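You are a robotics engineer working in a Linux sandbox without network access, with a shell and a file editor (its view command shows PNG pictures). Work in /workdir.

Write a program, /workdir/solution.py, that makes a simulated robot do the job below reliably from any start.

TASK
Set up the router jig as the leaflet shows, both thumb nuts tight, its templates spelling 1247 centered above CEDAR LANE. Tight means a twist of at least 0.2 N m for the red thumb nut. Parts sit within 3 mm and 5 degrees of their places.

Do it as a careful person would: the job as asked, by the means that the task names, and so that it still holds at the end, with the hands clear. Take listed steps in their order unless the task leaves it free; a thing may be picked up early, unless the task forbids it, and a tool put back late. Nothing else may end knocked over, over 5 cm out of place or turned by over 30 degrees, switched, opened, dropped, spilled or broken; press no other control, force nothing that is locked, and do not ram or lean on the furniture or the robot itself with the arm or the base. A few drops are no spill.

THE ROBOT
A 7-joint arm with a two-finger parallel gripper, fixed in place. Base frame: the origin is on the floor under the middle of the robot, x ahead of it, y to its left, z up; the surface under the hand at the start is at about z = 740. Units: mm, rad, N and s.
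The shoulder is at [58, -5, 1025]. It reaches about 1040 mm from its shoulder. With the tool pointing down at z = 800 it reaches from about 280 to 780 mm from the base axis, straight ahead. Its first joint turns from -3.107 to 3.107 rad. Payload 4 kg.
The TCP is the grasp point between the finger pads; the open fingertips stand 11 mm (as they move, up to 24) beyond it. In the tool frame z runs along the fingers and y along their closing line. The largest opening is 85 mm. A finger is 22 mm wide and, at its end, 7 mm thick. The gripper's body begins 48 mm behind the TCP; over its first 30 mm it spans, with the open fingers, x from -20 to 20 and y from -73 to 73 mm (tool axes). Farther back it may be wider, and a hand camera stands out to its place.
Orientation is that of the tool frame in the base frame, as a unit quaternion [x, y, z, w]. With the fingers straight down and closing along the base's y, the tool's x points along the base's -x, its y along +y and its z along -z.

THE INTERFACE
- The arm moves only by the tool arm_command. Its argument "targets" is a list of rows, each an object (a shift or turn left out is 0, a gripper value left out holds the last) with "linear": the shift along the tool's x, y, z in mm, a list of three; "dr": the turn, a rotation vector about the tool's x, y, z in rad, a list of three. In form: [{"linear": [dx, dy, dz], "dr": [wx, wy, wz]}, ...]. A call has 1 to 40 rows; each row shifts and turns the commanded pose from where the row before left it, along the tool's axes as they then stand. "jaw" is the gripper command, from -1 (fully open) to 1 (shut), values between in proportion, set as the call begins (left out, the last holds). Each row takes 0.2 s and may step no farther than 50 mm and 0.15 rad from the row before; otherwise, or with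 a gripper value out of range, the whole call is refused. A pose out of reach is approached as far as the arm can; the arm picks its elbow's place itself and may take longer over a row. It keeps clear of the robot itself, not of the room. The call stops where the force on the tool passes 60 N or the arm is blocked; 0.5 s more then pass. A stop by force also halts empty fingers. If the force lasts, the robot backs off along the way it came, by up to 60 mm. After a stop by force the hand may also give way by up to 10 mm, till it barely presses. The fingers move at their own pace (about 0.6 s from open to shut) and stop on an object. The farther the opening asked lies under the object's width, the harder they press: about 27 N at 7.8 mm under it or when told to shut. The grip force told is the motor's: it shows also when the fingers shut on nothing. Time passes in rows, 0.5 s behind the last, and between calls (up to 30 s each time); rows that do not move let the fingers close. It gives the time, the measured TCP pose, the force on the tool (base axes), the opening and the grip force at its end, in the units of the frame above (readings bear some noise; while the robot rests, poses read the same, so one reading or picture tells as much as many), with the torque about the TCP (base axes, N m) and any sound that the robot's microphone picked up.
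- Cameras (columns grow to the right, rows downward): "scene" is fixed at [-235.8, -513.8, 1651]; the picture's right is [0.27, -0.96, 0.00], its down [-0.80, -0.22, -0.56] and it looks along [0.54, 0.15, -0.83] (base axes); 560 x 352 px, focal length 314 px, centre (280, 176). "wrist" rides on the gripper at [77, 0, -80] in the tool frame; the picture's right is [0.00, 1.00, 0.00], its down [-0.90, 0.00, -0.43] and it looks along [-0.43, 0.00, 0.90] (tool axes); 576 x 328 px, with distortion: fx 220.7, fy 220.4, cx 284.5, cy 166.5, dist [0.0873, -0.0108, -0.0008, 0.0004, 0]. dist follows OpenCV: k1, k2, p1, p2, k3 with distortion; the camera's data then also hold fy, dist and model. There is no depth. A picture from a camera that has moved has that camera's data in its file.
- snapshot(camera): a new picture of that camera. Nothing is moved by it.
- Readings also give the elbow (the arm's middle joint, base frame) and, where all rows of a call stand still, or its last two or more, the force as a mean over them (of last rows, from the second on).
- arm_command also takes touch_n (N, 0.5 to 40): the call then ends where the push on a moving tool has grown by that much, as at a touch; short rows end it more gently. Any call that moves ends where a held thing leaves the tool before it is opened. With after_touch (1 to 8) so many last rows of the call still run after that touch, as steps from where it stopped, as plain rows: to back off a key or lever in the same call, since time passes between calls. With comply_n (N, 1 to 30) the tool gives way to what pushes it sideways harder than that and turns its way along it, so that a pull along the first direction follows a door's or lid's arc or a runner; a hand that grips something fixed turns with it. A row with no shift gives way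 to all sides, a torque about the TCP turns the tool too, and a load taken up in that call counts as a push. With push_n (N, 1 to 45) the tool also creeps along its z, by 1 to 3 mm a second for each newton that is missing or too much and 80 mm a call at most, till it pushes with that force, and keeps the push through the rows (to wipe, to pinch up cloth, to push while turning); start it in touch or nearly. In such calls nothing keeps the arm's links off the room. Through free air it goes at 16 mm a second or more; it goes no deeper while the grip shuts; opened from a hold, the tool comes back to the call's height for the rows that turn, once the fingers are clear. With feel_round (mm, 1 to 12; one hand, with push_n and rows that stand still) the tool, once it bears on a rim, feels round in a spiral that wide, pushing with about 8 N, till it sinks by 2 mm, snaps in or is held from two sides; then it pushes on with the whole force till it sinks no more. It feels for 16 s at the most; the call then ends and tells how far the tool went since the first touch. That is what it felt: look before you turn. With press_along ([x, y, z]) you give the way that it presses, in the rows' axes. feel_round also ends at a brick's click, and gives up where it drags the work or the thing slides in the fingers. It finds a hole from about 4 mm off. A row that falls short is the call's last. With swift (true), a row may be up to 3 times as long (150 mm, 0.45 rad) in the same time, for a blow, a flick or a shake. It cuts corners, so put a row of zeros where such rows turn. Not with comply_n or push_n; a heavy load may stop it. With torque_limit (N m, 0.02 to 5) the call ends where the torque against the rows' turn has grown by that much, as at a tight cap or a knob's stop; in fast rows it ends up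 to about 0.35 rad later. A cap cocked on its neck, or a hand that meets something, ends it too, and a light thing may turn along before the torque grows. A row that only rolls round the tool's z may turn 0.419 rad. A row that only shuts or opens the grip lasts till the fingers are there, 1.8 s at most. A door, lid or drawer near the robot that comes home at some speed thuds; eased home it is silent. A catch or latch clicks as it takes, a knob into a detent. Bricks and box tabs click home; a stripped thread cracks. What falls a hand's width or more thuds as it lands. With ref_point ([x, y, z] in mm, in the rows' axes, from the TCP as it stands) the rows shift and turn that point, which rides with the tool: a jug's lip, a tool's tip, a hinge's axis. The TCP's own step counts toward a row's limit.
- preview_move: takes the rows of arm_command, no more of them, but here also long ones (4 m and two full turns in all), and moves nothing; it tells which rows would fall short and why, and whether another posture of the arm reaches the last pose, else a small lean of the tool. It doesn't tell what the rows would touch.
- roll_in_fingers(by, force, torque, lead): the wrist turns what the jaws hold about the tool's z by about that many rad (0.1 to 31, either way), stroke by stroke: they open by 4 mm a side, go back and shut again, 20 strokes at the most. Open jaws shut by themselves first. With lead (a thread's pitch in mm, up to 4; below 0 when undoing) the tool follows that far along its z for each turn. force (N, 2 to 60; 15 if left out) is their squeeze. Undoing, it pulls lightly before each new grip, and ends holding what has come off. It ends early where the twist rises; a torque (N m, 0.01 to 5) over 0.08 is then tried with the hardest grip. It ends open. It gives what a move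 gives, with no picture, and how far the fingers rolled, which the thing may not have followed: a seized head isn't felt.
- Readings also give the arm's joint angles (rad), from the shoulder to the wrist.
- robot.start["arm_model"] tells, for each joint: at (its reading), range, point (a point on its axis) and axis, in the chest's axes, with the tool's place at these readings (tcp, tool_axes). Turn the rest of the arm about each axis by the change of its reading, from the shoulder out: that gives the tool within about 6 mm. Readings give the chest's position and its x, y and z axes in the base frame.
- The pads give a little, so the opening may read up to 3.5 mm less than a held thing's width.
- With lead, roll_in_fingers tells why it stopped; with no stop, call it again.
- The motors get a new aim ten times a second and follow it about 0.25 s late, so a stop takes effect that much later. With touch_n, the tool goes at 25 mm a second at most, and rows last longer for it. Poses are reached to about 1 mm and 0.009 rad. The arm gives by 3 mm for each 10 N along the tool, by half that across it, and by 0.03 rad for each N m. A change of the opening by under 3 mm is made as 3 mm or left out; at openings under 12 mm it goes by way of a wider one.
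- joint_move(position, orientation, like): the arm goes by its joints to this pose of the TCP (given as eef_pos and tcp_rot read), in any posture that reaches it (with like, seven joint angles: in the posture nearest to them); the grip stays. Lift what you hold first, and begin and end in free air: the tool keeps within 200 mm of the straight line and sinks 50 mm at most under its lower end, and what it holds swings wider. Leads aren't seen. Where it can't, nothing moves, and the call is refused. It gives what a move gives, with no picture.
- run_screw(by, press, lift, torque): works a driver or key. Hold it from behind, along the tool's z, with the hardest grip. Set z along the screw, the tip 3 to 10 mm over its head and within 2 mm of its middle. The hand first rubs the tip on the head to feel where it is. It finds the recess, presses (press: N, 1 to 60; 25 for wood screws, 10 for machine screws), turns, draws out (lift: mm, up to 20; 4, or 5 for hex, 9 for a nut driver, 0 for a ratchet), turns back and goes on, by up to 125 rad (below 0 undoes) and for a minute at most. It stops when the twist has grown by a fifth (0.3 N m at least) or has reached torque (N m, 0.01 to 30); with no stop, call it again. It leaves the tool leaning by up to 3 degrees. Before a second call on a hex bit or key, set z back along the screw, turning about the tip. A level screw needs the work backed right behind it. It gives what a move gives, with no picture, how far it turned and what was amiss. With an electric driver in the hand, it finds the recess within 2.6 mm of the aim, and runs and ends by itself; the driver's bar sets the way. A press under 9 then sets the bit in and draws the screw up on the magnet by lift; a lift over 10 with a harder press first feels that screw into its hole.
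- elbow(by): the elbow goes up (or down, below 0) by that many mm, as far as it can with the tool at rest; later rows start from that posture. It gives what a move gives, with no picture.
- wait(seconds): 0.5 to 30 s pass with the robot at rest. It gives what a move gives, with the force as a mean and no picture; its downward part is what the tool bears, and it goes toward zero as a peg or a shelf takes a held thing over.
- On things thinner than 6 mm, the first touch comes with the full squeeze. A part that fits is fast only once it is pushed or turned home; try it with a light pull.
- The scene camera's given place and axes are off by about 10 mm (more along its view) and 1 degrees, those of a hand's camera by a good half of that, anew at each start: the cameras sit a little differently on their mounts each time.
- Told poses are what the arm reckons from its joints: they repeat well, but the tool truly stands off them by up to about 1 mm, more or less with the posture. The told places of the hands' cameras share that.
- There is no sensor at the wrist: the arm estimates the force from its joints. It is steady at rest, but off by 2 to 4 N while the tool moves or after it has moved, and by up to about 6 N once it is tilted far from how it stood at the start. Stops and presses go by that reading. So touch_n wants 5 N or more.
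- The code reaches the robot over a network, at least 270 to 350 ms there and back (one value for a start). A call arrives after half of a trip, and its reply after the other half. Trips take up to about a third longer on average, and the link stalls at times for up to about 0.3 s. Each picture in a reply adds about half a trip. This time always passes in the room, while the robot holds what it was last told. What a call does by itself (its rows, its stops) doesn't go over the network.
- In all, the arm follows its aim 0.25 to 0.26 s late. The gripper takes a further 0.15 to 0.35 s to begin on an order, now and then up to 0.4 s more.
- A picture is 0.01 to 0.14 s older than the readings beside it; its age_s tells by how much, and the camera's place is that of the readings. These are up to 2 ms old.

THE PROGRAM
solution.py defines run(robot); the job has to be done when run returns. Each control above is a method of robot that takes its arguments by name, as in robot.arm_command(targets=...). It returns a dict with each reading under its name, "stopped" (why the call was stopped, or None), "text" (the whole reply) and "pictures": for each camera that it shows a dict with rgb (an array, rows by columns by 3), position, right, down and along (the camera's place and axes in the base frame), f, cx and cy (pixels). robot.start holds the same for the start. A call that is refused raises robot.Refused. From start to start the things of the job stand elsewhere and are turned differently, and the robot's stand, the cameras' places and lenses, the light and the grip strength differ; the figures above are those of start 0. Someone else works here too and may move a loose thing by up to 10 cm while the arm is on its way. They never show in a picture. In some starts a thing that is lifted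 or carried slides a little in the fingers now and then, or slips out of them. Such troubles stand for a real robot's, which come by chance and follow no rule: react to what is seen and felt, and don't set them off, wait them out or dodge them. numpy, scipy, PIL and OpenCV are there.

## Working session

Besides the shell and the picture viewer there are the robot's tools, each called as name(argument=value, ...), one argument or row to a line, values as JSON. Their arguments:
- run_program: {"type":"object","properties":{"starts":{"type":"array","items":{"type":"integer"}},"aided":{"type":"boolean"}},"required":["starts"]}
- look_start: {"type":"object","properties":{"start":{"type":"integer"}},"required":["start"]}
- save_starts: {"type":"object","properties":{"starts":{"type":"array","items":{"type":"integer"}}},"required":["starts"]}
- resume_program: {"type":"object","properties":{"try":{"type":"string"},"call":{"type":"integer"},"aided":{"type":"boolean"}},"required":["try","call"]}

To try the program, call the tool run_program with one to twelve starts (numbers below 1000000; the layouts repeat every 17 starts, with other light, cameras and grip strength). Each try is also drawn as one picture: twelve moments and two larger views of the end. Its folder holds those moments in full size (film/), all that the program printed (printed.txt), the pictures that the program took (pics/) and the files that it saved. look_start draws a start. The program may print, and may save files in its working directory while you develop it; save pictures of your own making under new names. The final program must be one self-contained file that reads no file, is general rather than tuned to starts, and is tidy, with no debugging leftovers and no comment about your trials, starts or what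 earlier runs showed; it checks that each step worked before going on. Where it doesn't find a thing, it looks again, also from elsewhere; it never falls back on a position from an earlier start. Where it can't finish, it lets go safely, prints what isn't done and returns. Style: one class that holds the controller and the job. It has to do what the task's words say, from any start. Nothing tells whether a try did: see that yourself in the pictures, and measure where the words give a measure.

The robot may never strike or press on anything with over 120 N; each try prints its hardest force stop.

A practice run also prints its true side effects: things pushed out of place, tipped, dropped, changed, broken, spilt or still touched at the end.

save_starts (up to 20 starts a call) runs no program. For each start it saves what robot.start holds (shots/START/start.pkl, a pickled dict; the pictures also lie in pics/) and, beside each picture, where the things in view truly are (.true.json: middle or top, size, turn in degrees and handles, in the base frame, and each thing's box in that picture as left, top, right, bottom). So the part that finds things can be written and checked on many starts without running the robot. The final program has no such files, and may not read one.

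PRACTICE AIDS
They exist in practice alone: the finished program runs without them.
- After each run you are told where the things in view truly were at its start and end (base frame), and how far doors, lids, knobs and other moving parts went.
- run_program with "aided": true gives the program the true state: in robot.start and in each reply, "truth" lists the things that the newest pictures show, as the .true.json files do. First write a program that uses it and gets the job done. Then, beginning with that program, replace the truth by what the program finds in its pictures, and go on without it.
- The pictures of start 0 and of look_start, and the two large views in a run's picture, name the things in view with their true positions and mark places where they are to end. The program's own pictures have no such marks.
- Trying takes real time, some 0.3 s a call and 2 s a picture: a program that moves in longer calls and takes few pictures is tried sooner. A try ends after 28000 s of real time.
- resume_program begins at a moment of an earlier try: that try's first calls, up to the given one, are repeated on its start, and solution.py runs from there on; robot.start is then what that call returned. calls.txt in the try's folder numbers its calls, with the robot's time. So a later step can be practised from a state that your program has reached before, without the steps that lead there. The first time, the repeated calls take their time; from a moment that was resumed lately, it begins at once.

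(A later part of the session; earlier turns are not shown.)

View /workdir/v/a.png

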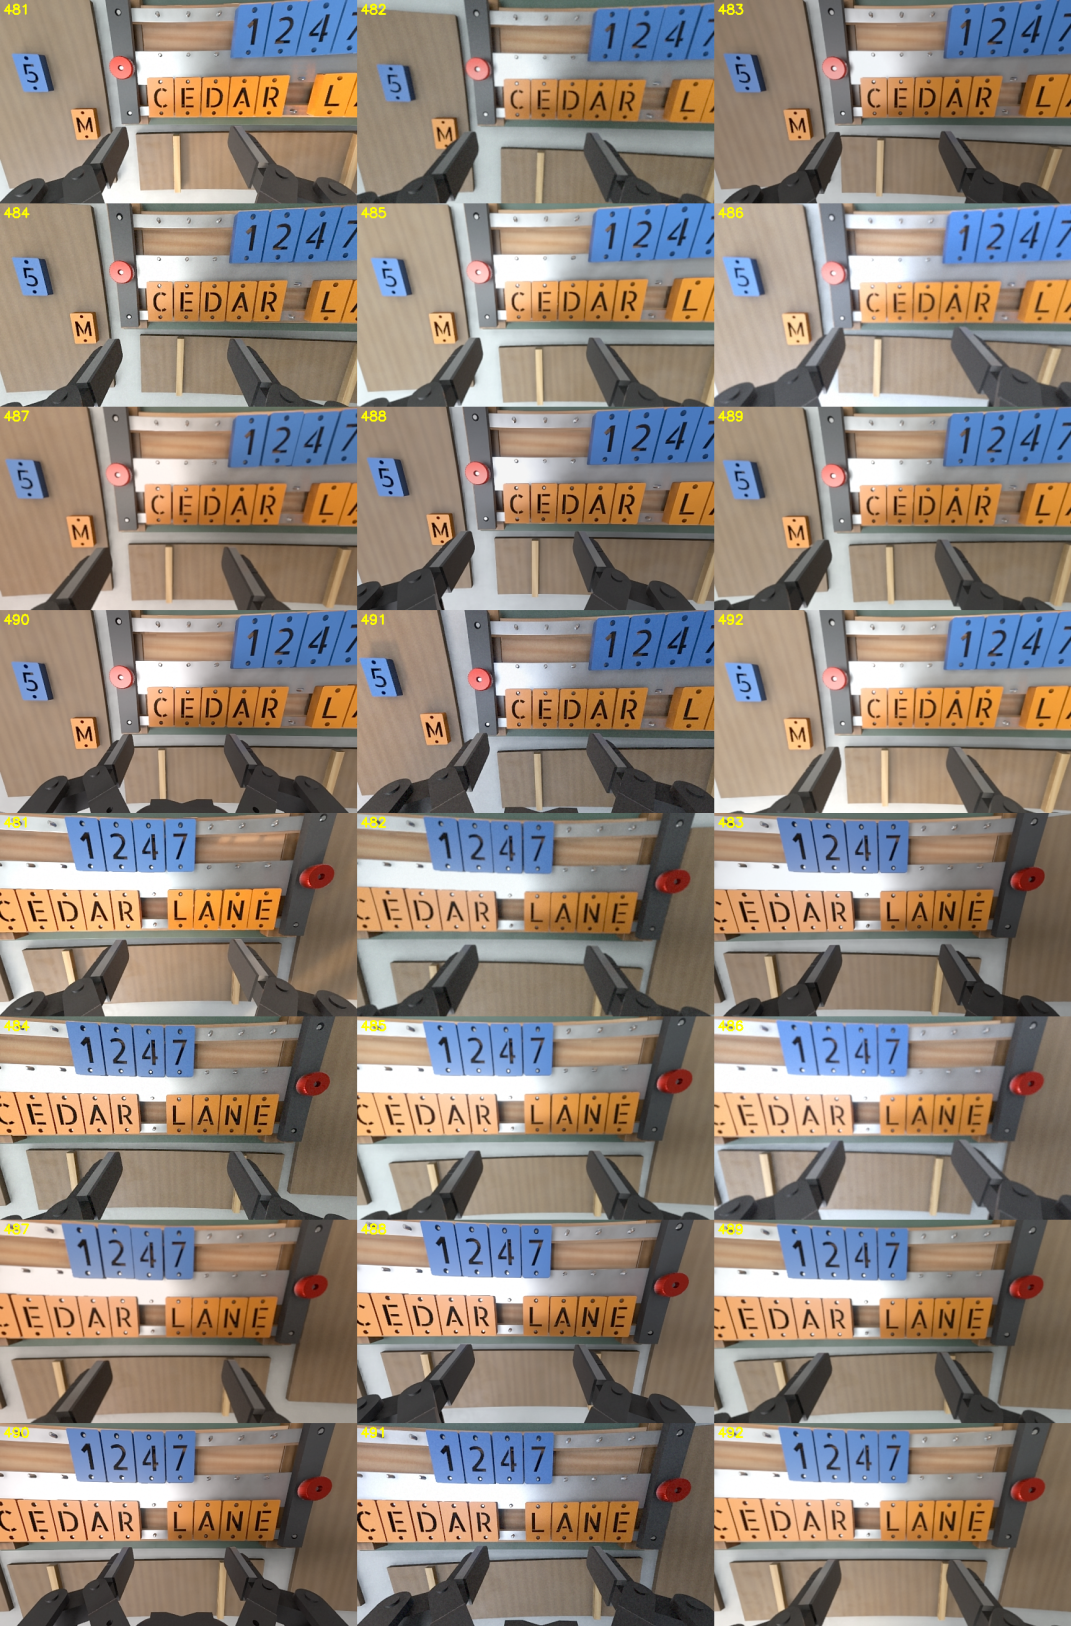

